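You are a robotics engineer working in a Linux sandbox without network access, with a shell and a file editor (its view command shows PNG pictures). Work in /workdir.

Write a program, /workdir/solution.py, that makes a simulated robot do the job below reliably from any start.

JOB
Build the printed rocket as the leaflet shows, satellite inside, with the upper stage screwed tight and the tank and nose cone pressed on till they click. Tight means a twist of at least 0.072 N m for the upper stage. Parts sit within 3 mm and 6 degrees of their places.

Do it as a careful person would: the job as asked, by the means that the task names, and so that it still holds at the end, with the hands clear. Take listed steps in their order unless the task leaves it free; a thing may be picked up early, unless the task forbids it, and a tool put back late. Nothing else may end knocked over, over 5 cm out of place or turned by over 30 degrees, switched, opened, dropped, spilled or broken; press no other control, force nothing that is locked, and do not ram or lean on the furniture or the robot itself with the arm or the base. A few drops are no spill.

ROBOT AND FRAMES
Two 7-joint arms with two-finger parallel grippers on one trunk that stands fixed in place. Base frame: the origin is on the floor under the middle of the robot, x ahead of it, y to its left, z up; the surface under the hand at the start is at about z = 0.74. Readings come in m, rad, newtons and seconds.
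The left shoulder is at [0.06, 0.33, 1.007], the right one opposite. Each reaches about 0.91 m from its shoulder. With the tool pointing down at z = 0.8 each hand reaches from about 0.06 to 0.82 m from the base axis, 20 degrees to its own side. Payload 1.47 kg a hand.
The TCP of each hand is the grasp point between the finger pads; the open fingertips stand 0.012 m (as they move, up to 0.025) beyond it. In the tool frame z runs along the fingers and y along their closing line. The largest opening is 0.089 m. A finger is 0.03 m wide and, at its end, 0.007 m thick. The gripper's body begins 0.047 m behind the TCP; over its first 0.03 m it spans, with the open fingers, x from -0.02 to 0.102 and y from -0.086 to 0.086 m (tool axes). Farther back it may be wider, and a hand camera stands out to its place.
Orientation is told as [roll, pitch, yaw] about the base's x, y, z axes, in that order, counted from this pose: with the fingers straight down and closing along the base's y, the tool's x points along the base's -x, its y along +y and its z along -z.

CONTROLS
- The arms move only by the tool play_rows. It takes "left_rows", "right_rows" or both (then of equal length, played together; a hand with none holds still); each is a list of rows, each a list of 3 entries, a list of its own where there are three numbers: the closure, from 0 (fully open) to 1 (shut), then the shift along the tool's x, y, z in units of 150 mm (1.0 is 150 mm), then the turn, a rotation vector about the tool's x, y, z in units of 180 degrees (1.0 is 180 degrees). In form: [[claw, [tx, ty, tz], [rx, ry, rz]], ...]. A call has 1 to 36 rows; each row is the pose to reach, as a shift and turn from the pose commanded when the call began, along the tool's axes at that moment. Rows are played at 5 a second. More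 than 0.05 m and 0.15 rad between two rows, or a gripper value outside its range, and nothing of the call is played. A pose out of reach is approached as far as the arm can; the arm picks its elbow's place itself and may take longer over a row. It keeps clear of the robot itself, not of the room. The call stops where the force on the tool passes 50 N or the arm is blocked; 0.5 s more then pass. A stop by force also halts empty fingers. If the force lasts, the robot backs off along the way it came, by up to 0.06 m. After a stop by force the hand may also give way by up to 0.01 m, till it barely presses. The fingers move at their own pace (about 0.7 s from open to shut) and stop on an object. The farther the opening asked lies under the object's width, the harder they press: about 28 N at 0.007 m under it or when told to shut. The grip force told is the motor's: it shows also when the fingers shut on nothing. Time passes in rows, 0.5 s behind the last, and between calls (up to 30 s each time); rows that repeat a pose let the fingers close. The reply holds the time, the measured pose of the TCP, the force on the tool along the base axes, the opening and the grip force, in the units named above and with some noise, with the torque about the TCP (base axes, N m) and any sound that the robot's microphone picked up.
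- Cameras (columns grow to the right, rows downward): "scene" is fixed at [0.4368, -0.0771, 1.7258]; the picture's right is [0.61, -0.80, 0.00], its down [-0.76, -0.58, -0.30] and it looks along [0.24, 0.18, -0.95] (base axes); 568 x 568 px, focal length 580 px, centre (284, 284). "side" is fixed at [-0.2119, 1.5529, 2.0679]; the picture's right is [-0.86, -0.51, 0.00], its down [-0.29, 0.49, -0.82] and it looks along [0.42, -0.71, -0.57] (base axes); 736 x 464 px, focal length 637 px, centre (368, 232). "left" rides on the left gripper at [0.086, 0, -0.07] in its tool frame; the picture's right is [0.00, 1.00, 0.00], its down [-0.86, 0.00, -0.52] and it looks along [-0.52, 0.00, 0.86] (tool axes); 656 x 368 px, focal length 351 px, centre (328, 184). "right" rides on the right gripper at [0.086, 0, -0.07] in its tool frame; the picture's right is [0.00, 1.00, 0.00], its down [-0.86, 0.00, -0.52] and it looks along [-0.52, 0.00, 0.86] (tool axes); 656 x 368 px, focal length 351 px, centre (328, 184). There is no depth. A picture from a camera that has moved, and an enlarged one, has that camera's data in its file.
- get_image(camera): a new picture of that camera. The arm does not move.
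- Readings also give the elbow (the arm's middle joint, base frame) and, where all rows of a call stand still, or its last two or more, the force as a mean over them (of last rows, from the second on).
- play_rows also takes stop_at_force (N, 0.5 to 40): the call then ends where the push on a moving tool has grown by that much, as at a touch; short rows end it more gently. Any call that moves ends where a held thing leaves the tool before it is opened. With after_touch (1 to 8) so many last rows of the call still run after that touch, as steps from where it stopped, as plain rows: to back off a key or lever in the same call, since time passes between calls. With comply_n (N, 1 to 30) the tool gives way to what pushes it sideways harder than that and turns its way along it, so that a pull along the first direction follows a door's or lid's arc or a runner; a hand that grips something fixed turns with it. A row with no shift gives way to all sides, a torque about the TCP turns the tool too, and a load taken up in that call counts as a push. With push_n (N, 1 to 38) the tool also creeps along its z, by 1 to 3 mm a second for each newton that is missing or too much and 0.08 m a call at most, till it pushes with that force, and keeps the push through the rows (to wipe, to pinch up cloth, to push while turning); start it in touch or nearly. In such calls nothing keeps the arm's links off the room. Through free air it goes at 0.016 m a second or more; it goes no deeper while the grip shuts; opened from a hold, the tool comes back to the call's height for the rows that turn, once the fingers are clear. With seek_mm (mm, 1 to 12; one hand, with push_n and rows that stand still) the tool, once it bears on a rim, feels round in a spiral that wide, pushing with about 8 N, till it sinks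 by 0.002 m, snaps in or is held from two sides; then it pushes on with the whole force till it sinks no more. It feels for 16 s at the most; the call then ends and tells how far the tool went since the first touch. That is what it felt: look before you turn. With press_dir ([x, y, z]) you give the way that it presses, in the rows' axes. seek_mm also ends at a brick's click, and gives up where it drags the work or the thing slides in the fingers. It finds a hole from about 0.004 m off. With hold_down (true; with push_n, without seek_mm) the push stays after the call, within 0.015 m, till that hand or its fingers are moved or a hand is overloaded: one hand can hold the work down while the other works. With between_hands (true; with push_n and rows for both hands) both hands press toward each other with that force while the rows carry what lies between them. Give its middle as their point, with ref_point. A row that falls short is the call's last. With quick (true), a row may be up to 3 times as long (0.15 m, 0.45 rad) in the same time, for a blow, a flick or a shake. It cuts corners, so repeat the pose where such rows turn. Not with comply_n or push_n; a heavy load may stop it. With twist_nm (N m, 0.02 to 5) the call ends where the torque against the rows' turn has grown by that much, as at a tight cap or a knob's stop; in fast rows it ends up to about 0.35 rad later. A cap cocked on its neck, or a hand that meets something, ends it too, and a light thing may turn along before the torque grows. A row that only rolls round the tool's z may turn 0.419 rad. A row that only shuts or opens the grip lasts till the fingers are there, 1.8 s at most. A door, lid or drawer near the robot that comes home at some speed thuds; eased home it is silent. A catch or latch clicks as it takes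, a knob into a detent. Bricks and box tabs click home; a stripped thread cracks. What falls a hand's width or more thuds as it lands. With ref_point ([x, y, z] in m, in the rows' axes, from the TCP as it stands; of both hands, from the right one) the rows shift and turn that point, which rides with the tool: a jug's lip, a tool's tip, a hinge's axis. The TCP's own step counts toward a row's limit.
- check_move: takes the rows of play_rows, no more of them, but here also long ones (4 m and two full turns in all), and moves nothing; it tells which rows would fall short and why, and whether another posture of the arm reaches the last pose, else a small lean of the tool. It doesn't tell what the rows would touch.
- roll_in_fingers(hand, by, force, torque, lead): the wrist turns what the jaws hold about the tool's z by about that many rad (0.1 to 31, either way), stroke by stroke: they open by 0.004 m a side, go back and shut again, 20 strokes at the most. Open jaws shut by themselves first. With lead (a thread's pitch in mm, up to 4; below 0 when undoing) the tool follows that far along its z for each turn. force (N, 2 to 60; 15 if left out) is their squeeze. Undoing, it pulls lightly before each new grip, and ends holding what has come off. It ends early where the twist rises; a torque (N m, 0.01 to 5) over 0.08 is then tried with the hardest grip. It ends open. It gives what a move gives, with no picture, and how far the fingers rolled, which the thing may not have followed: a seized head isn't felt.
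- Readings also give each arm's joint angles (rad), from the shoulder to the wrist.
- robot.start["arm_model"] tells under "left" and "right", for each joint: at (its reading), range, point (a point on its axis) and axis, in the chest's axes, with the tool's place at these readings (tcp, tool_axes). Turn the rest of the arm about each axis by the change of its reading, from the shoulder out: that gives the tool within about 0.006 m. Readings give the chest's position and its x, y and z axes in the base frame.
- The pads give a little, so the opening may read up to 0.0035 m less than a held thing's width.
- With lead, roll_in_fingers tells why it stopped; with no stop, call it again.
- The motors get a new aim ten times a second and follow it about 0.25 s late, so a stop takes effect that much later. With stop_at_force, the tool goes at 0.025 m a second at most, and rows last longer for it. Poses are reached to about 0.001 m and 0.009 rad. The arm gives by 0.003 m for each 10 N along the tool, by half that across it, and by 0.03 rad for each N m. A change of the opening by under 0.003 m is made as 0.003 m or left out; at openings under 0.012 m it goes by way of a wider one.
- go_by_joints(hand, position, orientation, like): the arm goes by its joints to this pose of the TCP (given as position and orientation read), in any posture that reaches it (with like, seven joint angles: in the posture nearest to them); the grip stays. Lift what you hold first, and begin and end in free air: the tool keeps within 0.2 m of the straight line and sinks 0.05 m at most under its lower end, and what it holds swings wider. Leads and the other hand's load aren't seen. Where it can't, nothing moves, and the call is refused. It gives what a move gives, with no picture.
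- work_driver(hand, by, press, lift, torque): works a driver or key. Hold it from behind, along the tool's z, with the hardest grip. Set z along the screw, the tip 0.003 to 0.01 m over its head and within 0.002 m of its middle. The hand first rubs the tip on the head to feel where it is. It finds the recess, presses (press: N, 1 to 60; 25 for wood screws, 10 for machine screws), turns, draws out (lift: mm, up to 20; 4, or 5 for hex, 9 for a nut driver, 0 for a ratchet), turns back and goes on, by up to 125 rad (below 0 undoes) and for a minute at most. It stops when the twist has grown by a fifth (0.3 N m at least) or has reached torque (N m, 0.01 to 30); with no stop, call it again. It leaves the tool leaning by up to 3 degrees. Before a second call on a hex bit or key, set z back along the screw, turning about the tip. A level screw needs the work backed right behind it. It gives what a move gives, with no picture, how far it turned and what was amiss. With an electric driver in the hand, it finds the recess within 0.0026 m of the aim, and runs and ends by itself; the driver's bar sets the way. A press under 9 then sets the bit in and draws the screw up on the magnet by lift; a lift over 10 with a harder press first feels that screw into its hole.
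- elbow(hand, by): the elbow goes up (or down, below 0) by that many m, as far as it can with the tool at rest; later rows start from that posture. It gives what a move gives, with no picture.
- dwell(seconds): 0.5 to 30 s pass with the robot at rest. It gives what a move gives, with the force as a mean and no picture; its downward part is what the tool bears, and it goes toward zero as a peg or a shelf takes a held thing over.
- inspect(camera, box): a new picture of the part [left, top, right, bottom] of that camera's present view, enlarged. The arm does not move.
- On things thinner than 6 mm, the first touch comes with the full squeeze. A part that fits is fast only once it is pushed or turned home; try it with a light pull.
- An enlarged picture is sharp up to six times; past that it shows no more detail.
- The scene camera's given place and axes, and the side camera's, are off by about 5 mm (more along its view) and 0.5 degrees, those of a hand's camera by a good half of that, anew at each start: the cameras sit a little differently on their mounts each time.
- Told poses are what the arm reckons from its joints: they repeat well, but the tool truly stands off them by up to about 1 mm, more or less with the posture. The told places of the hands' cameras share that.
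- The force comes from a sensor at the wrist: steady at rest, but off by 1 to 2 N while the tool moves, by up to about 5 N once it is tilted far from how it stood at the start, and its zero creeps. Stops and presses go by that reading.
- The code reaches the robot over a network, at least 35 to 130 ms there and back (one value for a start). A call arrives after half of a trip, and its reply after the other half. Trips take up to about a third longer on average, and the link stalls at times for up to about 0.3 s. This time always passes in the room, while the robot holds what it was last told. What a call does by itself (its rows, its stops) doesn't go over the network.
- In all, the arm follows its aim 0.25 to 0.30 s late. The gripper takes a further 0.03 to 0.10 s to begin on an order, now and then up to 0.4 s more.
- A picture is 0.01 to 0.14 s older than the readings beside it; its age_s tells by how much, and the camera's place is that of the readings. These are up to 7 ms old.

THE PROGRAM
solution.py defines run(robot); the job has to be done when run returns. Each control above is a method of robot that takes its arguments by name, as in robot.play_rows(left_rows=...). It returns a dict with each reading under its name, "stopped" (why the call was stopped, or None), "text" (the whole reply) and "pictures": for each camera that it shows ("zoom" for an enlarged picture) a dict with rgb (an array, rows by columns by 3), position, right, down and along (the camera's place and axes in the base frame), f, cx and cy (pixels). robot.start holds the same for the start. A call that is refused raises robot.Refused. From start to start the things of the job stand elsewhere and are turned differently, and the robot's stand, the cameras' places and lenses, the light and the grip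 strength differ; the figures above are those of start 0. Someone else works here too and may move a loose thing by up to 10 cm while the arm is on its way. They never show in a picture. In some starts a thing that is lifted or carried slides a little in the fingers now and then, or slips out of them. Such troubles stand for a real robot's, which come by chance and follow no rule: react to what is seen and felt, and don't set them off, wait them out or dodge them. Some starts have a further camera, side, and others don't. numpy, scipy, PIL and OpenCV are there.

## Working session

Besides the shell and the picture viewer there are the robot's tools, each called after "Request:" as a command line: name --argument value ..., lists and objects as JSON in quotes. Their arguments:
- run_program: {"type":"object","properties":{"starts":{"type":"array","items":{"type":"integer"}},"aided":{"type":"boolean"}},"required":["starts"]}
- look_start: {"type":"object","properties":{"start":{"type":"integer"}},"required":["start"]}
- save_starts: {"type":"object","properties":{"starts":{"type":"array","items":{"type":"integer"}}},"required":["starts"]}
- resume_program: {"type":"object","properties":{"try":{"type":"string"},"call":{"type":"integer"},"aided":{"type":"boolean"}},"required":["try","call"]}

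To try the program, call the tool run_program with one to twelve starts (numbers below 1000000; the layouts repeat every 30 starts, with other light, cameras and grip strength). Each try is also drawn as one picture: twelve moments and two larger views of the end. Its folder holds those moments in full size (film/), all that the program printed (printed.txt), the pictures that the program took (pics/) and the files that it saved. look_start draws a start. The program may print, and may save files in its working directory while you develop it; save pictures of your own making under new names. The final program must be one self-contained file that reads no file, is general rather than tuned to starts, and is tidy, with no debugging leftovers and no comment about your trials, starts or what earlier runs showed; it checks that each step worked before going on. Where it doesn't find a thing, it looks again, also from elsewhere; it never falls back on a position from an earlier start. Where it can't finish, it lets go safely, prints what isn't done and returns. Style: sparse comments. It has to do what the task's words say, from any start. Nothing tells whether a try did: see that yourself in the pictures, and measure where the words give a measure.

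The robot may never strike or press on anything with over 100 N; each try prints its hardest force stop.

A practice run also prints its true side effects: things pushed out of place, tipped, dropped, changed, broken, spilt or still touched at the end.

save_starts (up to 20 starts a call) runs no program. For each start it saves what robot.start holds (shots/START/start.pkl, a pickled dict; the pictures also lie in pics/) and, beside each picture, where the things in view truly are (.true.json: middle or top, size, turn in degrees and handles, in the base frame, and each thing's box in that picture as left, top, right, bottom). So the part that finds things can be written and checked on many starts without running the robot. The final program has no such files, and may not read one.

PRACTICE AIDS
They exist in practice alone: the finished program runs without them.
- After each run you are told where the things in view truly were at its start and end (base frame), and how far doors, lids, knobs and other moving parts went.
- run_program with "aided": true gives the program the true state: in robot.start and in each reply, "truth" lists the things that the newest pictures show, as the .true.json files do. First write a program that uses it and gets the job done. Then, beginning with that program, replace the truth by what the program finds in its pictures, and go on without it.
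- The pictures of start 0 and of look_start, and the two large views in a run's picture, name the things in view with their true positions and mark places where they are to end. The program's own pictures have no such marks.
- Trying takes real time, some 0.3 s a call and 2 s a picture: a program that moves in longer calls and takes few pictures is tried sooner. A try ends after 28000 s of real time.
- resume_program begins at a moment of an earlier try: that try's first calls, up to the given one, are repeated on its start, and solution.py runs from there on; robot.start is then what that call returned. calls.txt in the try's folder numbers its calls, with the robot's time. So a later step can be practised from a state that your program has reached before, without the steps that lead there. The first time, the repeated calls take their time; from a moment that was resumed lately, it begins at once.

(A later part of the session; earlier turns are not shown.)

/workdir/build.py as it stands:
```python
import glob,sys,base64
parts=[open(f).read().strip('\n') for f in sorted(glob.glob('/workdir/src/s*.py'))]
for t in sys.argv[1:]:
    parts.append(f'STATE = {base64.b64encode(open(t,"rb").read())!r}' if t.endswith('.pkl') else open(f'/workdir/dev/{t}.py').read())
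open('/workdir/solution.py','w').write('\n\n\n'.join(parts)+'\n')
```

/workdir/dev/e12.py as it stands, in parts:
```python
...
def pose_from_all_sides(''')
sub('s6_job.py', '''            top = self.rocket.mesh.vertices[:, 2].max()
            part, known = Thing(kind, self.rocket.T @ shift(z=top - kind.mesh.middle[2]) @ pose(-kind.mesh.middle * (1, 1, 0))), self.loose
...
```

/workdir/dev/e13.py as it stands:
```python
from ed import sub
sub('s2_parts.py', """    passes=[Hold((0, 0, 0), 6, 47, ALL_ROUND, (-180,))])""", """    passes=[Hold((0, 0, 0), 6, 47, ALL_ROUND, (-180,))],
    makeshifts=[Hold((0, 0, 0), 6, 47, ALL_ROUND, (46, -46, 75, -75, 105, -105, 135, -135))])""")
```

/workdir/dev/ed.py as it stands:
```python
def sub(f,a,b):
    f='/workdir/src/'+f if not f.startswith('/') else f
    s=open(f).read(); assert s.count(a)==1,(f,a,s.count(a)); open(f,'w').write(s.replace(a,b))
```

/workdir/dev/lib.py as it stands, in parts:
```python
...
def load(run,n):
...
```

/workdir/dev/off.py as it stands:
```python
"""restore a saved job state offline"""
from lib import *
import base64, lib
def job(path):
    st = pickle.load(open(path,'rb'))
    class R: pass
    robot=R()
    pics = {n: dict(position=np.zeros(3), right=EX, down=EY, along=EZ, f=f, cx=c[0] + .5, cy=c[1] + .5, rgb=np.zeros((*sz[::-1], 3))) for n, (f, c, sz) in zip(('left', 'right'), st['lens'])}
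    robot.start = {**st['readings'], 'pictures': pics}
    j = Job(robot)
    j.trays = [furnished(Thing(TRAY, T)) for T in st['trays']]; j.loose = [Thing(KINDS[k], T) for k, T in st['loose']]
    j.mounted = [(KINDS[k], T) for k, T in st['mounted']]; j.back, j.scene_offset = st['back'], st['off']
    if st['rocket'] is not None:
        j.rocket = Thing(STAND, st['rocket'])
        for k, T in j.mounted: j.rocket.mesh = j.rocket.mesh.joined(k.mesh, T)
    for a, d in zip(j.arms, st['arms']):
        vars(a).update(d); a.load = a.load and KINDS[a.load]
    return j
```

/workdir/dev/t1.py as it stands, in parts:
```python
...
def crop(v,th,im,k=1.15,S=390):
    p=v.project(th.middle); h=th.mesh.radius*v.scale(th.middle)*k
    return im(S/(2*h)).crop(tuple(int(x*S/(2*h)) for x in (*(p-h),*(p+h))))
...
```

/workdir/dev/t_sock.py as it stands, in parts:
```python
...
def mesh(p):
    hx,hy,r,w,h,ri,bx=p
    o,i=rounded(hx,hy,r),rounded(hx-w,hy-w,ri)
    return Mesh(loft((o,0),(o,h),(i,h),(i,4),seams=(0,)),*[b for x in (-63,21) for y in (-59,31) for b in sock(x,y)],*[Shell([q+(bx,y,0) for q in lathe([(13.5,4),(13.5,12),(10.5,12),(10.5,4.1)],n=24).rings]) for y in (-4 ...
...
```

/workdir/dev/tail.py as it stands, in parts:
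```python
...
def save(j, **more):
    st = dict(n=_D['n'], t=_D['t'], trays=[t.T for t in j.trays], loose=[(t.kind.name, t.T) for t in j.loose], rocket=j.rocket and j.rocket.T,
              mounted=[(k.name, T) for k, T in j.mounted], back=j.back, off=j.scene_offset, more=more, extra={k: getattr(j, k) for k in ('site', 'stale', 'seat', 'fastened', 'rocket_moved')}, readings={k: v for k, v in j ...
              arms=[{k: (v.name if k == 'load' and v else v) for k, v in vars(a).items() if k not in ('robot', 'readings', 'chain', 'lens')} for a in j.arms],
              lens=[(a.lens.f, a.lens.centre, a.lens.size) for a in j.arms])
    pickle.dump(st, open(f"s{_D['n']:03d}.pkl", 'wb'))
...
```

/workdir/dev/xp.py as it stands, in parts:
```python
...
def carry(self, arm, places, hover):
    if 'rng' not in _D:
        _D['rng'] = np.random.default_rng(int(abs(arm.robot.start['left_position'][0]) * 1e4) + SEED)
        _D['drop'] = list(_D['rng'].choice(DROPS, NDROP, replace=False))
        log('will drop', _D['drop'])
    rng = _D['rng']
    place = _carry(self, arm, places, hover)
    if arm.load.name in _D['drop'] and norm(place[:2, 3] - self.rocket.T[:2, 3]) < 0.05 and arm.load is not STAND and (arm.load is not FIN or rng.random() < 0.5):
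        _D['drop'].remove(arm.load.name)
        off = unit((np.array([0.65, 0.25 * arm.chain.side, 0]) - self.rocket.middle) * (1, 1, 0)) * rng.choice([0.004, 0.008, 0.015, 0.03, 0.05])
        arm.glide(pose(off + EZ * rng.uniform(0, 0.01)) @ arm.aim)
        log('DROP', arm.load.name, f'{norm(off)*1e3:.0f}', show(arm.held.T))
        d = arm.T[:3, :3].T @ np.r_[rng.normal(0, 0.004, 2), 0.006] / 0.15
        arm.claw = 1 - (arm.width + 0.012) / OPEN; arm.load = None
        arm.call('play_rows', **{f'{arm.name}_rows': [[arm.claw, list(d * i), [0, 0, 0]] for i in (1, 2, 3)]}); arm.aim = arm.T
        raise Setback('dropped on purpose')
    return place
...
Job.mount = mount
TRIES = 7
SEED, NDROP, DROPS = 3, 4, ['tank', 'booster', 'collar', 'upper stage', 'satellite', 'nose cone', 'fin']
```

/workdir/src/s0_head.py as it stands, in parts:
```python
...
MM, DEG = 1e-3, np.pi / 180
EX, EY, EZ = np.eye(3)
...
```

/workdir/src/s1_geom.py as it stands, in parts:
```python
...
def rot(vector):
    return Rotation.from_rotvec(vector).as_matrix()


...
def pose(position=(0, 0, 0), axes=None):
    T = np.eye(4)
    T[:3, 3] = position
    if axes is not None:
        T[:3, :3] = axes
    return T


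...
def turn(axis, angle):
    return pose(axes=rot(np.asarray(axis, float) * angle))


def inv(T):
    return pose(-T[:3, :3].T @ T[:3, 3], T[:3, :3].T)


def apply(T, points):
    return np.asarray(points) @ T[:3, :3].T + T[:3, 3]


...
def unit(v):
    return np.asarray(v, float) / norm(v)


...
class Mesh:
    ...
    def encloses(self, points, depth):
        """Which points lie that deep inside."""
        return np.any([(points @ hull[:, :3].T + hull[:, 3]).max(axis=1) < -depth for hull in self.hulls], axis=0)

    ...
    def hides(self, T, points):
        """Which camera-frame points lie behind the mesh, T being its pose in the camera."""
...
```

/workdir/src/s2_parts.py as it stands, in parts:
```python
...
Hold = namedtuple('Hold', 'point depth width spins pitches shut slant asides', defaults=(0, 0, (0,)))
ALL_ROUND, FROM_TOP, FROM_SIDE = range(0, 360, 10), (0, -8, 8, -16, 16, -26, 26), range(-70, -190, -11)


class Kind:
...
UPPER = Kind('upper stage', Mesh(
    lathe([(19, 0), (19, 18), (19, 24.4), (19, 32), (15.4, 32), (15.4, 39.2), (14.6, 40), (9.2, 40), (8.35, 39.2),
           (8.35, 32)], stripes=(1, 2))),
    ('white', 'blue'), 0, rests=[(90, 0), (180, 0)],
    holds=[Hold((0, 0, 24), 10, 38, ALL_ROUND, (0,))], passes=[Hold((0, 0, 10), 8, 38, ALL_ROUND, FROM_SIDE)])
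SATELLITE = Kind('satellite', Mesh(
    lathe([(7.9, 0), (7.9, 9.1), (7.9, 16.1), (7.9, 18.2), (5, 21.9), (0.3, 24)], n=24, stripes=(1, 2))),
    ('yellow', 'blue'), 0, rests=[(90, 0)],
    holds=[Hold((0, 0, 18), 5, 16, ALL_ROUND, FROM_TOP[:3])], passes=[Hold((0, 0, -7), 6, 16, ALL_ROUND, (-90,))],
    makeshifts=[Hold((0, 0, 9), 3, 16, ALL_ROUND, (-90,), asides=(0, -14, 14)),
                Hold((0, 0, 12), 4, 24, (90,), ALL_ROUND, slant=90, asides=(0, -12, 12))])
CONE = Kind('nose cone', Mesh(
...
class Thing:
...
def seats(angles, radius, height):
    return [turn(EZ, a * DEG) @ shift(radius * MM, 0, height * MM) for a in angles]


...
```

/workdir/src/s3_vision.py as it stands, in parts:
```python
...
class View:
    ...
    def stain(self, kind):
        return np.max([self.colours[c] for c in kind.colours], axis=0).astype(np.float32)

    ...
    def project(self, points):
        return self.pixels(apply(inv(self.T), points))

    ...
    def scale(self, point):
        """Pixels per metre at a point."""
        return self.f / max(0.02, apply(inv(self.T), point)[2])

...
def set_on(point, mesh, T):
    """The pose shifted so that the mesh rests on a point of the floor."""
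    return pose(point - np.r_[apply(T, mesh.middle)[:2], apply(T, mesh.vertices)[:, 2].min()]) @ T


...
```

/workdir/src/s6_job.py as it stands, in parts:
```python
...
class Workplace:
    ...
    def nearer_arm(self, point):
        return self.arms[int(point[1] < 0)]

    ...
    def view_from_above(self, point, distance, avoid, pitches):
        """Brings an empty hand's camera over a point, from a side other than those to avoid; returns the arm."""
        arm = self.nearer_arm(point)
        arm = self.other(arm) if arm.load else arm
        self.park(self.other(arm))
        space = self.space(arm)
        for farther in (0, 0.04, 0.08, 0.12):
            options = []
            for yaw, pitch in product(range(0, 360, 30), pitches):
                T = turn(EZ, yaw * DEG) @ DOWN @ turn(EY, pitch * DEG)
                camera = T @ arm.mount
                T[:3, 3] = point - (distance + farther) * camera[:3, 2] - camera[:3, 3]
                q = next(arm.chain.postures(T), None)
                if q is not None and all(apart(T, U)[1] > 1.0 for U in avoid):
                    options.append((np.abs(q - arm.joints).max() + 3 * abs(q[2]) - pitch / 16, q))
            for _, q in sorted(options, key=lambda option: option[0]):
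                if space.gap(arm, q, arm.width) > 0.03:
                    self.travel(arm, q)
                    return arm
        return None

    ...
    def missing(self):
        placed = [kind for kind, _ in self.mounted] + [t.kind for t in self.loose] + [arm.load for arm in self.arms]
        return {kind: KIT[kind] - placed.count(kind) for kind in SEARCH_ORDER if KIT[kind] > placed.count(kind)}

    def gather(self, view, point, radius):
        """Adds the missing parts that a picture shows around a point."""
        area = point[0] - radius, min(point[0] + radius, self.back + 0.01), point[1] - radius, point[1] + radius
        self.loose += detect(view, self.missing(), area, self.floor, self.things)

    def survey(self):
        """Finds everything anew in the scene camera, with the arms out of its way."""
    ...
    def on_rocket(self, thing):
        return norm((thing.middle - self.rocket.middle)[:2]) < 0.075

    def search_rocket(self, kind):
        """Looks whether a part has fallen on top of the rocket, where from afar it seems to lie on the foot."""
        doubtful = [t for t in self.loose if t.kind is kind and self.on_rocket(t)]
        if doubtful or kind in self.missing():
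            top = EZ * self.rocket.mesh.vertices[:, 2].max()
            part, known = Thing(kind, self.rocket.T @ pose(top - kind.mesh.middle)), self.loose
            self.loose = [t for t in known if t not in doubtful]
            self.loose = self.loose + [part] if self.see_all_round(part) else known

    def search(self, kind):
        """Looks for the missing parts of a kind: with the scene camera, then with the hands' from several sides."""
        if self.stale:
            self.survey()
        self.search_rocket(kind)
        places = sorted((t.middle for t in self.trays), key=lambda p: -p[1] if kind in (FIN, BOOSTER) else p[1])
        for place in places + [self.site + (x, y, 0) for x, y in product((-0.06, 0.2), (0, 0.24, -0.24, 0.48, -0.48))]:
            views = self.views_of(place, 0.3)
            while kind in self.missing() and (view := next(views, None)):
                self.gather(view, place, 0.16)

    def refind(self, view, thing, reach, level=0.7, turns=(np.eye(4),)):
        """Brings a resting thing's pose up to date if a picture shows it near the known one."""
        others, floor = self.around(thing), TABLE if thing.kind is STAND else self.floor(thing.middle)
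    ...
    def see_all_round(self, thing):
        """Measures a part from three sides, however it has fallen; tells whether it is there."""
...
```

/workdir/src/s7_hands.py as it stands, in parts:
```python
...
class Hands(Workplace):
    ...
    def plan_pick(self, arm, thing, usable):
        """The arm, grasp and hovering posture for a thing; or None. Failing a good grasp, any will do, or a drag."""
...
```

Request:
run_program --starts '[2,3,5,15,18,21,25,28]' --aided true

```text
start 2: the program ran to its end; ended at 1103 s after 422 calls; force stops 0; side effects: none; picture: runs/037_start2/film.png
truly, at the start (base frame, m): rocket stand middle [0.675, 0.047, 0.783], turned 86.0 degrees; rocket fin middle [0.564, 0.307, 0.766], turned -90.0 degrees; rocket fin middle [0.648, 0.307, 0.766], turned -90.0 degrees; rocket fin middle [0.564, 0.217, 0.766], turned -90.0 degrees; rocket fin middle [0.648, 0.217, 0.766], turned -90.0 degrees; rocket booster middle [0.701, 0.311, 0.785], turned 0.0 degrees; rocket booster middle [0.701, 0.221, 0.785], turned 0.0 degrees; rocket collar middle [0.679, -0.214, 0.75], turned -88.0 degrees; model satellite middle [0.527, -0.17, 0.756], turned -88.0 degrees; fuel tank middle [0.672, -0.118, 0.786], turned -83.0 degrees; upper stage middle [0.59, -0.116, 0.764], turned -88.0 degrees; nose cone middle [0.593, -0.185, 0.762], turned 158.0 degrees; fin tray middle [0.626, 0.266, 0.748], turned -90.0 degrees; rocket section tray middle [0.611, -0.168, 0.747], turned -88.0 degrees
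truly, at the end (base frame, m): rocket stand middle [0.391, -0.001, 0.783], turned 43.0 degrees; rocket fin middle [0.43, -0.003, 0.79], turned -2.0 degrees; rocket fin middle [0.393, 0.037, 0.79], turned 88.0 degrees; rocket fin middle [0.352, 0.0, 0.79], turned 178.0 degrees; rocket fin middle [0.389, -0.04, 0.79], turned -92.0 degrees; rocket booster middle [0.413, 0.02, 0.839], turned 44.0 degrees; rocket booster middle [0.37, -0.022, 0.839], turned -136.0 degrees; rocket collar middle [0.391, -0.001, 0.88], turned -64.0 degrees; model satellite middle [0.391, -0.001, 0.93], turned -44.0 degrees; fuel tank middle [0.391, -0.001, 0.856], turned 44.0 degrees; upper stage middle [0.391, -0.001, 0.906], turned 86.0 degrees; nose cone middle [0.391, -0.001, 0.948], turned 23.0 degrees
Setback: dropped on purpose.
Setback: dropped on purpose.
Setback: cannot see how the booster sits in the fingers.
Setback: dropped on purpose.
Setback: dropped on purpose.
The rocket is built.

start 3: the program ran to its end; ended at 890 s after 372 calls; force stops 0; side effects: none; picture: runs/037_start3/film.png
truly, at the start (base frame, m): rocket stand middle [0.714, 0.037, 0.783], turned 179.0 degrees; rocket fin middle [0.613, 0.317, 0.766], turned -90.0 degrees; rocket fin middle [0.697, 0.317, 0.766], turned -90.0 degrees; rocket fin middle [0.613, 0.227, 0.766], turned -90.0 degrees; rocket fin middle [0.697, 0.227, 0.766], turned -90.0 degrees; rocket booster middle [0.75, 0.32, 0.785], turned 0.0 degrees; rocket booster middle [0.75, 0.23, 0.785], turned 0.0 degrees; rocket collar middle [0.739, -0.212, 0.75], turned -90.0 degrees; model satellite middle [0.589, -0.163, 0.756], turned -90.0 degrees; fuel tank middle [0.735, -0.116, 0.786], turned -85.0 degrees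; upper stage middle [0.641, -0.131, 0.764], turned 6.0 degrees; nose cone middle [0.653, -0.216, 0.773], turned -90.0 degrees; rocket section tray middle [0.673, -0.164, 0.747], turned -90.0 degrees
truly, at the end (base frame, m): rocket stand middle [0.441, -0.002, 0.783], turned -134.0 degrees; rocket fin middle [0.479, -0.002, 0.79], turned 1.0 degrees; rocket fin middle [0.441, -0.041, 0.79], turned -89.0 degrees; rocket fin middle [0.44, 0.037, 0.79], turned 91.0 degrees; rocket fin middle [0.402, -0.003, 0.79], turned -179.0 degrees; rocket booster middle [0.42, -0.024, 0.839], turned -134.0 degrees; rocket booster middle [0.462, 0.019, 0.839], turned 46.0 degrees; rocket collar middle [0.441, -0.002, 0.88], turned -151.0 degrees; model satellite middle [0.441, -0.002, 0.93], turned -27.0 degrees; fuel tank middle [0.441, -0.002, 0.856], turned 46.0 degrees; upper stage middle [0.441, -0.002, 0.906], turned 41.0 degrees; nose cone middle [0.441, -0.002, 0.948], turned -64.0 degrees
Setback: the stand is no longer where it was.
Setback: dropped on purpose.
Setback: dropped on purpose.
Setback: dropped on purpose.
Setback: dropped on purpose.
The rocket is built.

start 5: the program ran to its end; ended at 913 s after 317 calls; force stops 0; side effects: none; picture: runs/037_start5/film.png
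truly, at the start (base frame, m): rocket stand middle [0.63, -0.003, 0.783], turned -7.0 degrees; rocket fin middle [0.613, 0.266, 0.766], turned -90.0 degrees; rocket fin middle [0.697, 0.266, 0.766], turned -90.0 degrees; rocket fin middle [0.613, 0.176, 0.766], turned -90.0 degrees; rocket fin middle [0.697, 0.176, 0.766], turned -90.0 degrees; rocket booster middle [0.75, 0.27, 0.785], turned 0.0 degrees; rocket booster middle [0.75, 0.18, 0.785], turned 0.0 degrees; rocket collar middle [0.729, -0.257, 0.75], turned -85.0 degrees; model satellite middle [0.576, -0.224, 0.756], turned -85.0 degrees; fuel tank middle [0.716, -0.162, 0.786], turned -80.0 degrees; upper stage middle [0.64, -0.19, 0.764], turned -173.0 degrees; nose cone middle [0.636, -0.24, 0.762], turned 160.0 degrees; fin tray middle [0.675, 0.225, 0.748], turned -90.0 degrees; teal t-shirt middle [0.807, -0.552, 0.788], its own corners (two of the hem, then the upper outer ends) [[0.713, -0.561, 0.747], [0.817, -0.534, 0.746], [0.726, -0.682, 0.756], [0.738, -0.493, 0.745]], the middle of its top edge [0.917, -0.585, 0.749], 12% lying open; wash basket middle [0.815, -0.575, 0.782], turned -90.0 degrees
truly, at the end (base frame, m): rocket stand middle [0.421, 0.001, 0.783], turned 41.0 degrees; rocket fin middle [0.382, 0.004, 0.79], turned 176.0 degrees; rocket fin middle [0.459, -0.001, 0.79], turned -4.0 degrees; rocket fin middle [0.423, 0.04, 0.79], turned 86.0 degrees; rocket fin middle [0.418, -0.037, 0.79], turned -94.0 degrees; rocket booster middle [0.444, 0.02, 0.839], turned 40.0 degrees; rocket booster middle [0.398, -0.018, 0.839], turned -140.0 degrees; rocket collar middle [0.421, 0.001, 0.88], turned -86.0 degrees; model satellite middle [0.454, -0.036, 0.764], turned -53.0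 degrees; fuel tank middle [0.421, 0.001, 0.856], turned 40.0 degrees; upper stage middle [0.421, 0.001, 0.906], turned -71.0 degrees; nose cone middle [0.636, -0.239, 0.762], turned 159.0 degrees
Setback: dropped on purpose.
Setback: dropped on purpose.
Setback: dropped on purpose.
Setback: found no way to take the satellite.
Setback: found no way to take the satellite.
Setback: found no way to take the satellite.
Setback: found no way to take the satellite.
Setback: found no way to take the satellite.
Setback: found no way to take the satellite.
Not done: satellite, nose cone.

start 15: the program ran to its end; ended at 1491 s after 679 calls; force stops 0; side effects: none; picture: runs/037_start15/film.png
truly, at the start (base frame, m): rocket stand middle [0.56, -0.041, 0.783], turned 163.0 degrees; rocket fin middle [0.563, 0.217, 0.766], turned -90.0 degrees; rocket fin middle [0.647, 0.217, 0.766], turned -90.0 degrees; rocket fin middle [0.563, 0.127, 0.766], turned -90.0 degrees; rocket fin middle [0.647, 0.127, 0.766], turned -90.0 degrees; rocket booster middle [0.7, 0.22, 0.785], turned 0.0 degrees; rocket booster middle [0.7, 0.13, 0.785], turned 0.0 degrees; rocket collar middle [0.691, -0.313, 0.75], turned -90.0 degrees; model satellite middle [0.541, -0.265, 0.756], turned -90.0 degrees; fuel tank middle [0.67, -0.237, 0.768], turned -156.0 degrees; upper stage middle [0.554, -0.212, 0.764], turned 73.0 degrees; nose cone middle [0.605, -0.317, 0.773], turned -90.0 degrees; rocket section tray middle [0.625, -0.265, 0.747], turned -90.0 degrees; fin tray middle [0.625, 0.175, 0.748], turned -90.0 degrees
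truly, at the end (base frame, m): rocket stand middle [0.387, -0.003, 0.783], turned -136.0 degrees; rocket fin middle [0.348, -0.003, 0.79], turned 179.0 degrees; rocket fin middle [0.426, -0.003, 0.79], turned -1.0 degrees; rocket fin middle [0.388, 0.036, 0.79], turned 87.0 degrees; rocket fin middle [0.386, -0.042, 0.79], turned -91.0 degrees; rocket booster middle [0.366, -0.024, 0.839], turned -136.0 degrees; rocket booster middle [0.409, 0.018, 0.839], turned 44.0 degrees; rocket collar middle [0.387, -0.003, 0.88], turned 51.0 degrees; model satellite middle [0.541, -0.265, 0.756], turned -90.0 degrees; fuel tank middle [0.387, -0.003, 0.856], turned -136.0 degrees; upper stage middle [0.424, -0.039, 0.772], turned 105.0 degrees; nose cone middle [0.605, -0.317, 0.773], turned -90.0 degrees
Setback: dropped on purpose.
Setback: dropped on purpose.
Setback: dropped on purpose.
Setback: found no upper stage.
Setback: found no upper stage.
Setback: found no upper stage.
Setback: found no upper stage.
Setback: found no upper stage.
Setback: found no upper stage.
Not done: upper stage, satellite, nose cone.

start 18: the program ran to its end; ended at 1691 s after 775 calls; force stops 0; side effects: none; picture: runs/037_start18/film.png
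truly, at the start (base frame, m): rocket stand middle [0.676, 0.076, 0.783], turned -90.0 degrees; rocket fin middle [0.563, 0.317, 0.766], turned -90.0 degrees; rocket fin middle [0.647, 0.317, 0.766], turned -90.0 degrees; rocket fin middle [0.563, 0.227, 0.766], turned -90.0 degrees; rocket fin middle [0.647, 0.227, 0.766], turned -90.0 degrees; rocket booster middle [0.7, 0.32, 0.785], turned 0.0 degrees; rocket booster middle [0.7, 0.23, 0.785], turned 0.0 degrees; rocket collar middle [0.654, -0.243, 0.75], turned -65.0 degrees; model satellite middle [0.538, -0.161, 0.756], turned -91.0 degrees; fuel tank middle [0.699, -0.128, 0.768], turned -73.0 degrees; upper stage middle [0.603, -0.111, 0.764], turned -91.0 degrees; nose cone middle [0.611, -0.179, 0.762], turned -61.0 degrees; rocket section tray middle [0.622, -0.163, 0.747], turned -91.0 degrees; fin tray middle [0.625, 0.275, 0.748], turned -90.0 degrees
truly, at the end (base frame, m): rocket stand middle [0.386, 0.004, 0.783], turned -135.0 degrees; rocket fin middle [0.387, 0.042, 0.79], turned 90.0 degrees; rocket fin middle [0.348, 0.003, 0.79], turned 180.0 degrees; rocket fin middle [0.386, -0.035, 0.79], turned -90.0 degrees; rocket fin middle [0.425, 0.003, 0.79], turned 0.0 degrees; rocket booster middle [0.408, 0.024, 0.839], turned 45.0 degrees; rocket booster middle [0.364, -0.017, 0.839], turned -140.0 degrees; rocket collar middle [0.387, 0.004, 0.88], turned 120.0 degrees; model satellite middle [0.538, -0.161, 0.756], turned -91.0 degrees; fuel tank middle [0.386, 0.004, 0.856], turned -135.0 degrees; upper stage middle [0.422, -0.031, 0.772], turned -78.0 degrees; nose cone middle [0.611, -0.179, 0.762], turned -61.0 degrees; fin tray middle [0.625, 0.275, 0.748], turned -90.0 degrees
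Setback: dropped on purpose.
Setback: the booster is no longer where it was.
Setback: cannot see how the booster sits in the fingers.
Setback: cannot see how the booster sits in the fingers.
Setback: cannot see how the booster sits in the fingers.
Setback: the booster is no longer where it was.
Setback: dropped on purpose.
Setback: dropped on purpose.
Setback: found no upper stage.
Setback: found no upper stage.
Setback: found no upper stage.
Setback: found no upper stage.
Setback: found no upper stage.
Setback: found no upper stage.
Not done: upper stage, satellite, nose cone.

start 21: the program ran to its end; ended at 1029 s after 398 calls; force stops 0; side effects: none; picture: runs/037_start21/film.png
truly, at the start (base frame, m): rocket stand middle [0.64, -0.042, 0.783], turned 29.0 degrees; rocket fin middle [0.616, 0.221, 0.766], turned -90.0 degrees; rocket fin middle [0.7, 0.22, 0.766], turned -90.0 degrees; rocket fin middle [0.616, 0.131, 0.766], turned -90.0 degrees; rocket fin middle [0.7, 0.13, 0.766], turned -90.0 degrees; rocket booster middle [0.753, 0.224, 0.785], turned 0.0 degrees; rocket booster middle [0.753, 0.134, 0.785], turned 0.0 degrees; rocket collar middle [0.746, -0.347, 0.75], turned -147.0 degrees; model satellite middle [0.591, -0.265, 0.756], turned -90.0 degrees; fuel tank middle [0.747, -0.246, 0.768], turned -42.0 degrees; upper stage middle [0.649, -0.244, 0.764], turned 35.0 degrees; nose cone middle [0.641, -0.34, 0.762], turned 128.0 degrees; fin tray middle [0.678, 0.179, 0.748], turned -90.0 degrees
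truly, at the end (base frame, m): rocket stand middle [0.441, 0.0, 0.783], turned 47.0 degrees; rocket fin middle [0.44, 0.039, 0.79], turned 92.0 degrees; rocket fin middle [0.443, -0.038, 0.79], turned -88.0 degrees; rocket fin middle [0.48, 0.002, 0.79], turned 2.0 degrees; rocket fin middle [0.403, -0.002, 0.79], turned -178.0 degrees; rocket booster middle [0.421, -0.022, 0.839], turned -133.0 degrees; rocket booster middle [0.462, 0.022, 0.839], turned 47.0 degrees; rocket collar middle [0.441, 0.0, 0.88], turned 27.0 degrees; model satellite middle [0.441, 0.001, 0.93], turned -92.0 degrees; fuel tank middle [0.441, 0.0, 0.856], turned 47.0 degrees; upper stage middle [0.441, 0.0, 0.906], turned 65.0 degrees; nose cone middle [0.441, 0.0, 0.948], turned -56.0 degrees
Setback: dropped on purpose.
Setback: dropped on purpose.
Setback: dropped on purpose.
Setback: dropped on purpose.
The rocket is built.

start 25: the program ran to its end; ended at 846 s after 333 calls; force stops 0; side effects: none; picture: runs/037_start25/film.png
truly, at the start (base frame, m): rocket stand middle [0.578, -0.101, 0.783], turned -169.0 degrees; rocket fin middle [0.569, 0.174, 0.766], turned -95.0 degrees; rocket fin middle [0.653, 0.166, 0.766], turned -95.0 degrees; rocket fin middle [0.561, 0.084, 0.766], turned -95.0 degrees; rocket fin middle [0.644, 0.077, 0.766], turned -95.0 degrees; rocket booster middle [0.706, 0.165, 0.785], turned -5.0 degrees; rocket booster middle [0.698, 0.076, 0.785], turned -5.0 degrees; rocket collar middle [0.681, -0.348, 0.75], turned 134.0 degrees; model satellite middle [0.541, -0.315, 0.756], turned -90.0 degrees; fuel tank middle [0.687, -0.267, 0.786], turned -85.0 degrees; upper stage middle [0.601, -0.308, 0.764], turned 40.0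 degrees; nose cone middle [0.605, -0.367, 0.773], turned -90.0 degrees; rocket section tray middle [0.625, -0.315, 0.747], turned -90.0 degrees; fin tray middle [0.627, 0.127, 0.748], turned -95.0 degrees
truly, at the end (base frame, m): rocket stand middle [0.392, 0.0, 0.783], turned -134.0 degrees; rocket fin middle [0.353, -0.001, 0.79], turned -179.0 degrees; rocket fin middle [0.43, 0.0, 0.79], turned 1.0 degrees; rocket fin middle [0.391, 0.039, 0.79], turned 91.0 degrees; rocket fin middle [0.392, -0.039, 0.79], turned -89.0 degrees; rocket booster middle [0.413, 0.021, 0.839], turned 45.0 degrees; rocket booster middle [0.37, -0.021, 0.839], turned -135.0 degrees; rocket collar middle [0.392, 0.0, 0.88], turned 144.0 degrees; model satellite middle [0.392, 0.0, 0.93], turned -2.0 degrees; fuel tank middle [0.392, 0.0, 0.856], turned 45.0 degrees; upper stage middle [0.392, 0.0, 0.906], turned 36.0 degrees; nose cone middle [0.392, 0.0, 0.948], turned 139.0 degrees; rocket section tray middle [0.625, -0.316, 0.747], turned -90.0 degrees
Setback: the stand is no longer where it was.
Setback: dropped on purpose.
Setback: dropped on purpose.
Setback: dropped on purpose.
Setback: dropped on purpose.
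The rocket is built.

start 28: the program ran to its end; ended at 1167 s after 441 calls; force stops 0; side effects: none; picture: runs/037_start28/film.png
truly, at the start (base frame, m): rocket stand middle [0.689, 0.006, 0.783], turned -162.0 degrees; rocket fin middle [0.613, 0.266, 0.766], turned -90.0 degrees; rocket fin middle [0.697, 0.266, 0.766], turned -90.0 degrees; rocket fin middle [0.613, 0.176, 0.766], turned -90.0 degrees; rocket fin middle [0.697, 0.176, 0.766], turned -90.0 degrees; rocket booster middle [0.75, 0.27, 0.785], turned 0.0 degrees; rocket booster middle [0.75, 0.18, 0.785], turned 0.0 degrees; rocket collar middle [0.711, -0.244, 0.75], turned -179.0 degrees; model satellite middle [0.591, -0.215, 0.756], turned -90.0 degrees; fuel tank middle [0.737, -0.167, 0.786], turned -85.0 degrees; upper stage middle [0.655, -0.163, 0.764], turned -90.0 degrees; nose cone middle [0.618, -0.288, 0.762], turned -36.0 degrees
truly, at the end (base frame, m): rocket stand middle [0.445, -0.001, 0.783], turned 49.0 degrees; rocket fin middle [0.484, 0.002, 0.79], turned 4.0 degrees; rocket fin middle [0.442, 0.037, 0.79], turned 94.0 degrees; rocket fin middle [0.449, -0.04, 0.79], turned -86.0 degrees; rocket fin middle [0.407, -0.004, 0.79], turned -176.0 degrees; rocket booster middle [0.465, 0.021, 0.839], turned 50.0 degrees; rocket booster middle [0.426, -0.024, 0.839], turned -130.0 degrees; rocket collar middle [0.445, -0.002, 0.88], turned -130.0 degrees; model satellite middle [0.591, -0.215, 0.756], turned -90.0 degrees; fuel tank middle [0.445, -0.001, 0.856], turned -130.0 degrees; upper stage middle [0.479, -0.038, 0.772], turned -94.0 degrees; nose cone middle [0.618, -0.288, 0.762], turned -36.0 degrees
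Setback: dropped on purpose.
Setback: missed the fin.
Setback: dropped on purpose.
Setback: the collar has to be taken anew.
Setback: dropped on purpose.
Setback: found no clear way.
Setback: found no way to take the upper stage.
Setback: found no way to take the upper stage.
Setback: found no way to take the upper stage.
Setback: found no way to take the upper stage.
Setback: found no way to take the upper stage.
Not done: upper stage, satellite, nose cone.
```

```bash
cd /workdir && grep -n -A32 'DROP upper' runs/037_start15/log.txt | cut -c1-140 | tail -22; ls runs/037_start15/v3[5-9]*.pkl runs/037_start15/v4[0-2]*.pkl | xargs -n1 basename | tr '\n' ' '; grep -A12 'DROP upper' runs/037_start28/log.txt | head -3;  grep EXAMINE runs/037_start28/log.txt | tail -3; grep EXAMINE runs/037_start5/log.txt | tail -2
```

```text
57-[247 563s] detect 0.1s
58-[248 563s] detect 0.2s
59-[254 585s] EXAMINE upper stage 0.08 [250, 252, 254] [402.8   7.7 961.7] [409.3  -5.2 975.5][116.8 133.5  67.7]
60-[256 617s] detect 0.7s
61-[258 621s] detect 1.2s
62-[261 627s] detect 0.1s
63-[263 631s] detect 0.2s
64-[265 634s] detect 1.6s
65-[267 642s] detect 2.5s
66-[269 646s] detect 2.1s
67-[271 651s] detect 2.4s
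68-[274 661s] detect 2.2s
69-[276 665s] detect 1.6s
70-[279 670s] detect 0.9s
71-[281 674s] detect 2.4s
72-[284 680s] detect 2.3s
73-[286 684s] detect 0.1s
74-[289 690s] detect 2.2s
75-[291 696s] detect 2.5s
76-[293 700s] detect 0.1s
77-[295 703s] detect 0.1s
78-[298 708s] detect 0.5s
v352.pkl v354.pkl v357.pkl v359.pkl v362.pkl v364.pkl v366.pkl v368.pkl v371.pkl v373.pkl v376.pkl v378.pkl v382.pkl v384.pkl v386.pkl v387.pkl v388.pkl v389.pkl v390.pkl v391.pkl v392.pkl v393.pkl v394.pkl v395.pkl v397.pkl v399.pkl v401.pkl v403.pkl v405.pkl v408.pkl v410.pkl v412.pkl v414.pkl v416.pkl v418.pkl v421.pkl v423.pkl v426.pkl v428.pkl [280 683s] DROP upper stage 50 [477.  -40.6 916.3][ 0.2  0.  -0.9]
[281 684s]     play_rows  ['heard: thud']
[281 684s] !! dropped on purpose
[428 1058s] EXAMINE upper stage 0.58 [424, 426, 428] [479.5 -37.7 773. ] [479.7 -37.7 753. ][ 0.1 -0.5  1.6]
[434 1096s] EXAMINE upper stage 0.57 [430, 432, 434] [479.5 -37.7 773.2] [479.7 -37.6 753.2][ 0.2 -0.4  2.3]
[440 1133s] EXAMINE upper stage 0.57 [436, 438, 440] [479.6 -37.7 773.3] [479.8 -37.6 753.3][ 0.1 -0.6  1.4]
[310 849s] EXAMINE satellite 0.60 [306, 308, 310] [453.2 -36.6 766.2] [453.2 -36.5 754.2][ -0.1   0.2 175.9]
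[316 886s] EXAMINE satellite 0.60 [312, 314, 316] [453.3 -36.5 766.6] [453.2 -36.4 754.6][ -0.2   0.5 -64.3]
```

```bash
cd /workdir/dev && cat > t_37.py <<'E'
from off import *
run='037_start15'
ims=[]
for n in (239,250,252,254,265,267):
    try: v=load(run,n)
    except Exception as e: print(n,e); continue
    p=np.array([0.424,-0.039,0.772]); c=v.project(p).astype(int); s=int(v.scale(p)*0.07)
    im=Image.fromarray((255*np.clip((v.rgb-4)/255*1.2,0,1)**.7).astype('uint8')).crop((c[0]-s,c[1]-s,c[0]+s,c[1]+s)).resize((260,260),Image.LANCZOS)
    st=Image.fromarray((255*v.stain(UPPER)).astype('uint8')).crop((c[0]-s,c[1]-s,c[0]+s,c[1]+s)).resize((260,260)).convert('RGB')
    ims.append(np.vstack([np.array(im),np.array(st)]))
Image.fromarray(np.hstack(ims)).save('/workdir/v/a.png')
E
rm -f ../v/a.png; python3 t_37.py; sed -n 44,58p ../runs/037_start15/log.txt | cut -c1-100
```

```text
[224 538s] seat collar True 0.79 [-0.23 -0.22  1.2 ] 0.9
[224 538s] MOUNTED collar 21.3 -> 2.0
[236 558s] DROP upper stage 50 [423.3 -37.6 915.9][ 0.1  0.  34. ]
[237 560s]     play_rows  ['heard: thud']
[237 560s] !! dropped on purpose
[239 563s] detect 1.6s tra0.90 tra0.89
[240 563s] detect 1.1s nos0.54 sat0.85
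[241 563s] detect 2.0s
[242 563s] detect 1.0s
[243 563s] detect 0.2s
[244 563s] detect 0.1s
[245 563s] detect 2.5s
[246 563s] detect 2.4s
[247 563s] detect 0.1s
[248 563s] detect 0.2s
```

View /workdir/v/a.png

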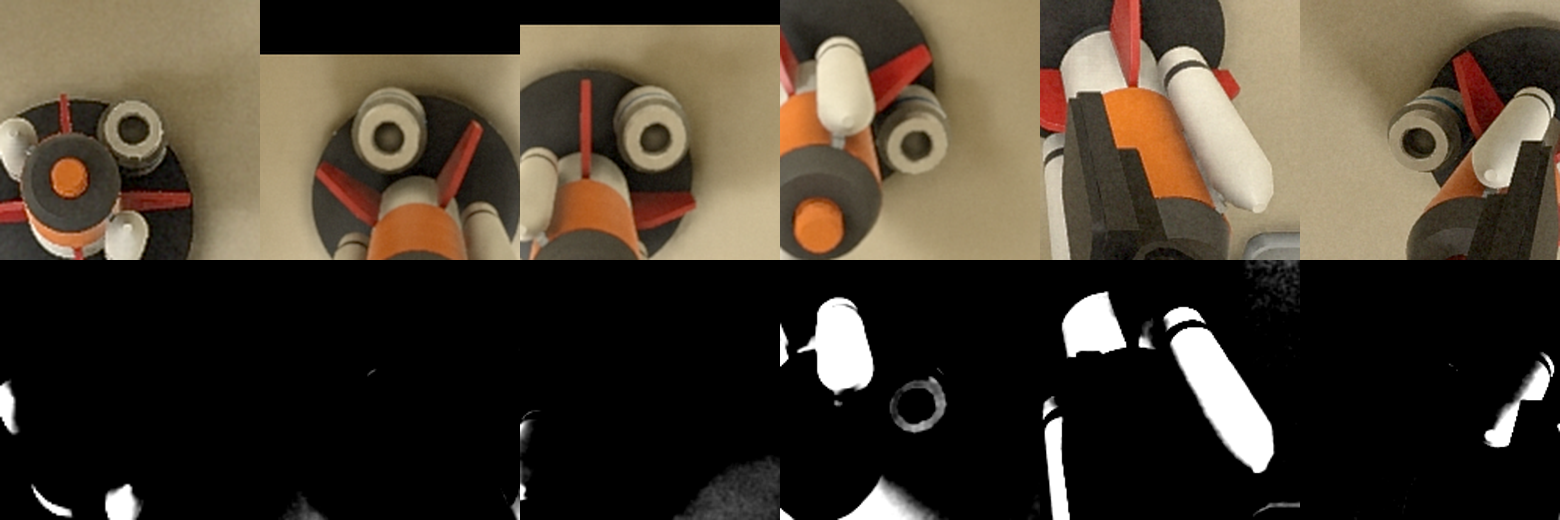

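```bash
cd /workdir/dev && python3 - <<'E'
from ed import sub
sub('s6_job.py','''                    options.append((np.abs(q - arm.joints).max() + 3 * abs(q[2]) - pitch / 16, q))
''','''                    hidden = any(t.mesh.hides(inv(T @ arm.mount) @ t.T, EZ[None] * (distance + farther))[0]
                                 for t in self.things if t is self.rocket)
                    options.append((np.abs(q - arm.joints).max() + 3 * abs(q[2]) - pitch / 16 + 9 * hidden, q))
''')
sub('s6_job.py','''    def search_rocket(self, kind):
        """Looks whether a part has fallen on top of the rocket, where from afar it seems to lie on the foot."""
        doubtful = [t for t in self.loose if t.kind is kind and self.on_rocket(t)]
        if doubtful or kind in self.missing():
            top = EZ * self.rocket.mesh.vertices[:, 2].max()
            part, known = Thing(kind, self.rocket.T @ pose(top - kind.mesh.middle)), self.loose
            self.loose = [t for t in known if t not in doubtful]
            self.loose = self.loose + [part] if self.see_all_round(part) else known
''','''    def search_rocket(self, kind, spot, doubtful=()):
        """Looks by its shape alone for a part at a spot on the rocket, to take the place of doubtful sightings."""
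        if doubtful or kind in self.missing():
            part, known = Thing(kind, self.rocket.T @ spot), self.loose
            self.loose = [t for t in known if t not in doubtful]
            self.loose = self.loose + [part] if self.see_all_round(part) else known
''')
sub('s6_job.py','''        """Looks for the missing parts of a kind: with the scene camera, then with the hands' from several sides."""
        if self.stale:
            self.survey()
        self.search_rocket(kind)
''','''        """Looks for the missing parts of a kind: with the scene camera, then with the hands' from several sides.

        From afar, a part that has fallen on top of the rocket seems to lie on the stand's foot.
        """
        if self.stale:
            self.survey()
        top = pose(EZ * self.rocket.mesh.vertices[:, 2].max() - kind.mesh.middle)
        self.search_rocket(kind, top, [t for t in self.loose if t.kind is kind and self.on_rocket(t)])
''')
sub('s6_job.py','''                self.gather(view, place, 0.16)
''','''                self.gather(view, place, 0.16)
        for quarter in seats((0, 90, 180, 270), 48, 12):
            self.search_rocket(kind, quarter)
''')
sub('s2_parts.py','''    holds=[Hold((0, 0, 24), 10, 38, ALL_ROUND, (0,))], passes=[Hold((0, 0, 10), 8, 38, ALL_ROUND, FROM_SIDE)])''',
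'''    holds=[Hold((0, 0, 24), 10, 38, ALL_ROUND, (0,))], passes=[Hold((0, 0, 10), 8, 38, ALL_ROUND, FROM_SIDE)],
    makeshifts=[Hold((0, 0, 24), 6, 38, ALL_ROUND, ASLANT, asides=(0, -9, 9))])''')
sub('s2_parts.py','''                Hold((0, 0, 12), 4, 24, (90,), ALL_ROUND, slant=90, asides=(0, -12, 12))])''',
'''                Hold((0, 0, 12), 4, 24, (90,), ALL_ROUND, slant=90, asides=(0, -12, 12)),
                Hold((0, 0, 16), 3, 16, ALL_ROUND, ASLANT, asides=(0, -9, 9))])''')
sub('s2_parts.py','''ALL_ROUND, FROM_TOP, FROM_SIDE = range(0, 360, 10), (0, -8, 8, -16, 16, -26, 26), range(-70, -190, -11)
''','''ALL_ROUND, FROM_TOP, FROM_SIDE = range(0, 360, 10), (0, -8, 8, -16, 16, -26, 26), range(-70, -190, -11)
ASLANT = (-18, 18, -32, 32)
''')
E
cat > t_37b.py <<'E'
from off import *
import time
for run,kind,p in (('037_start28',UPPER,(479.7,-37.7,752)),('037_start5',SATELLITE,(453.2,-36.5,752))):
    fs=sorted(glob.glob(f'/workdir/runs/{run}/s[0-9]*.pkl')); j=job(fs[-1])
    j.loose=[t for t in j.loose if t.kind is not kind]
    for a in j.arms: a.load=None
    for r in (45,50,56):
      for b in (0,90,180,270):
        for T in (np.eye(4),turn(EX,np.pi),turn(EY,np.pi/2),turn(EX,np.pi/2)):
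            q=apply(j.rocket.T@seats([b],r,12)[0],(0,0,0))
            t=Thing(kind,set_on(q,kind.mesh,j.rocket.T@turn(EZ,b*DEG)@T))
            if j.rocket.mesh.encloses(apply(inv(j.rocket.T)@t.T,kind.mesh.points),0).any(): print('-',end=' '); continue
            j.loose.append(t); t0=time.time()
            plan=j.plan_pick(j.nearer_arm(t.middle),t,lambda *a:False); j.loose.pop()
            print('no' if plan is None else ('drag' if plan[1].hold.point is None else 'grip'),end=' ',flush=True)
        print('|',end=' ')
      print(kind.name,r)
E
time python3 t_37b.py
```

```text
grip no no no | grip no no no | grip no no no | grip no no no | upper stage 45
grip grip no no | grip grip drag drag | grip grip no no | grip grip drag drag | upper stage 50
grip grip no no | grip grip drag grip | grip grip no no | grip grip drag grip | upper stage 56
grip no no no | grip no no grip | grip no no no | grip no no grip | satellite 45
grip no no no | grip no drag grip | grip no no no | grip no drag grip | satellite 50
grip no no grip | grip no drag grip | grip no no grip | grip no drag grip | satellite 56
real	8m54.579s
user	8m31.661s
sys	0m0.224s
```

```bash
cd /workdir && python3 - <<'E'
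s=open('dev/xp.py').read()
s=s.replace("off = unit((np.array([0.65, 0.25 * arm.chain.side, 0]) - self.rocket.middle) * (1, 1, 0)) * rng.choice([0.004, 0.008, 0.015, 0.03, 0.05])",
"off = rot(EZ * rng.uniform(-1.2, 1.2)) @ unit((np.array([0.65, 0.25 * arm.chain.side, 0]) - self.rocket.middle) * (1, 1, 0)) * rng.choice([0.004, 0.008, 0.015, 0.022, 0.03, 0.04, 0.05, 0.07])")
s=s.replace("SEED, NDROP, DROPS = 3, 4, ['tank', 'booster', 'collar', 'upper stage', 'satellite', 'nose cone', 'fin']","SEED, NDROP, DROPS = 4, 4, ['collar', 'collar', 'collar', 'fin', 'booster']")
s=s.replace("TRIES = 7","TRIES = 9")
open('dev/xq.py','w').write(s)
E
python3 build.py tail xq
```

```text
(no output)
```

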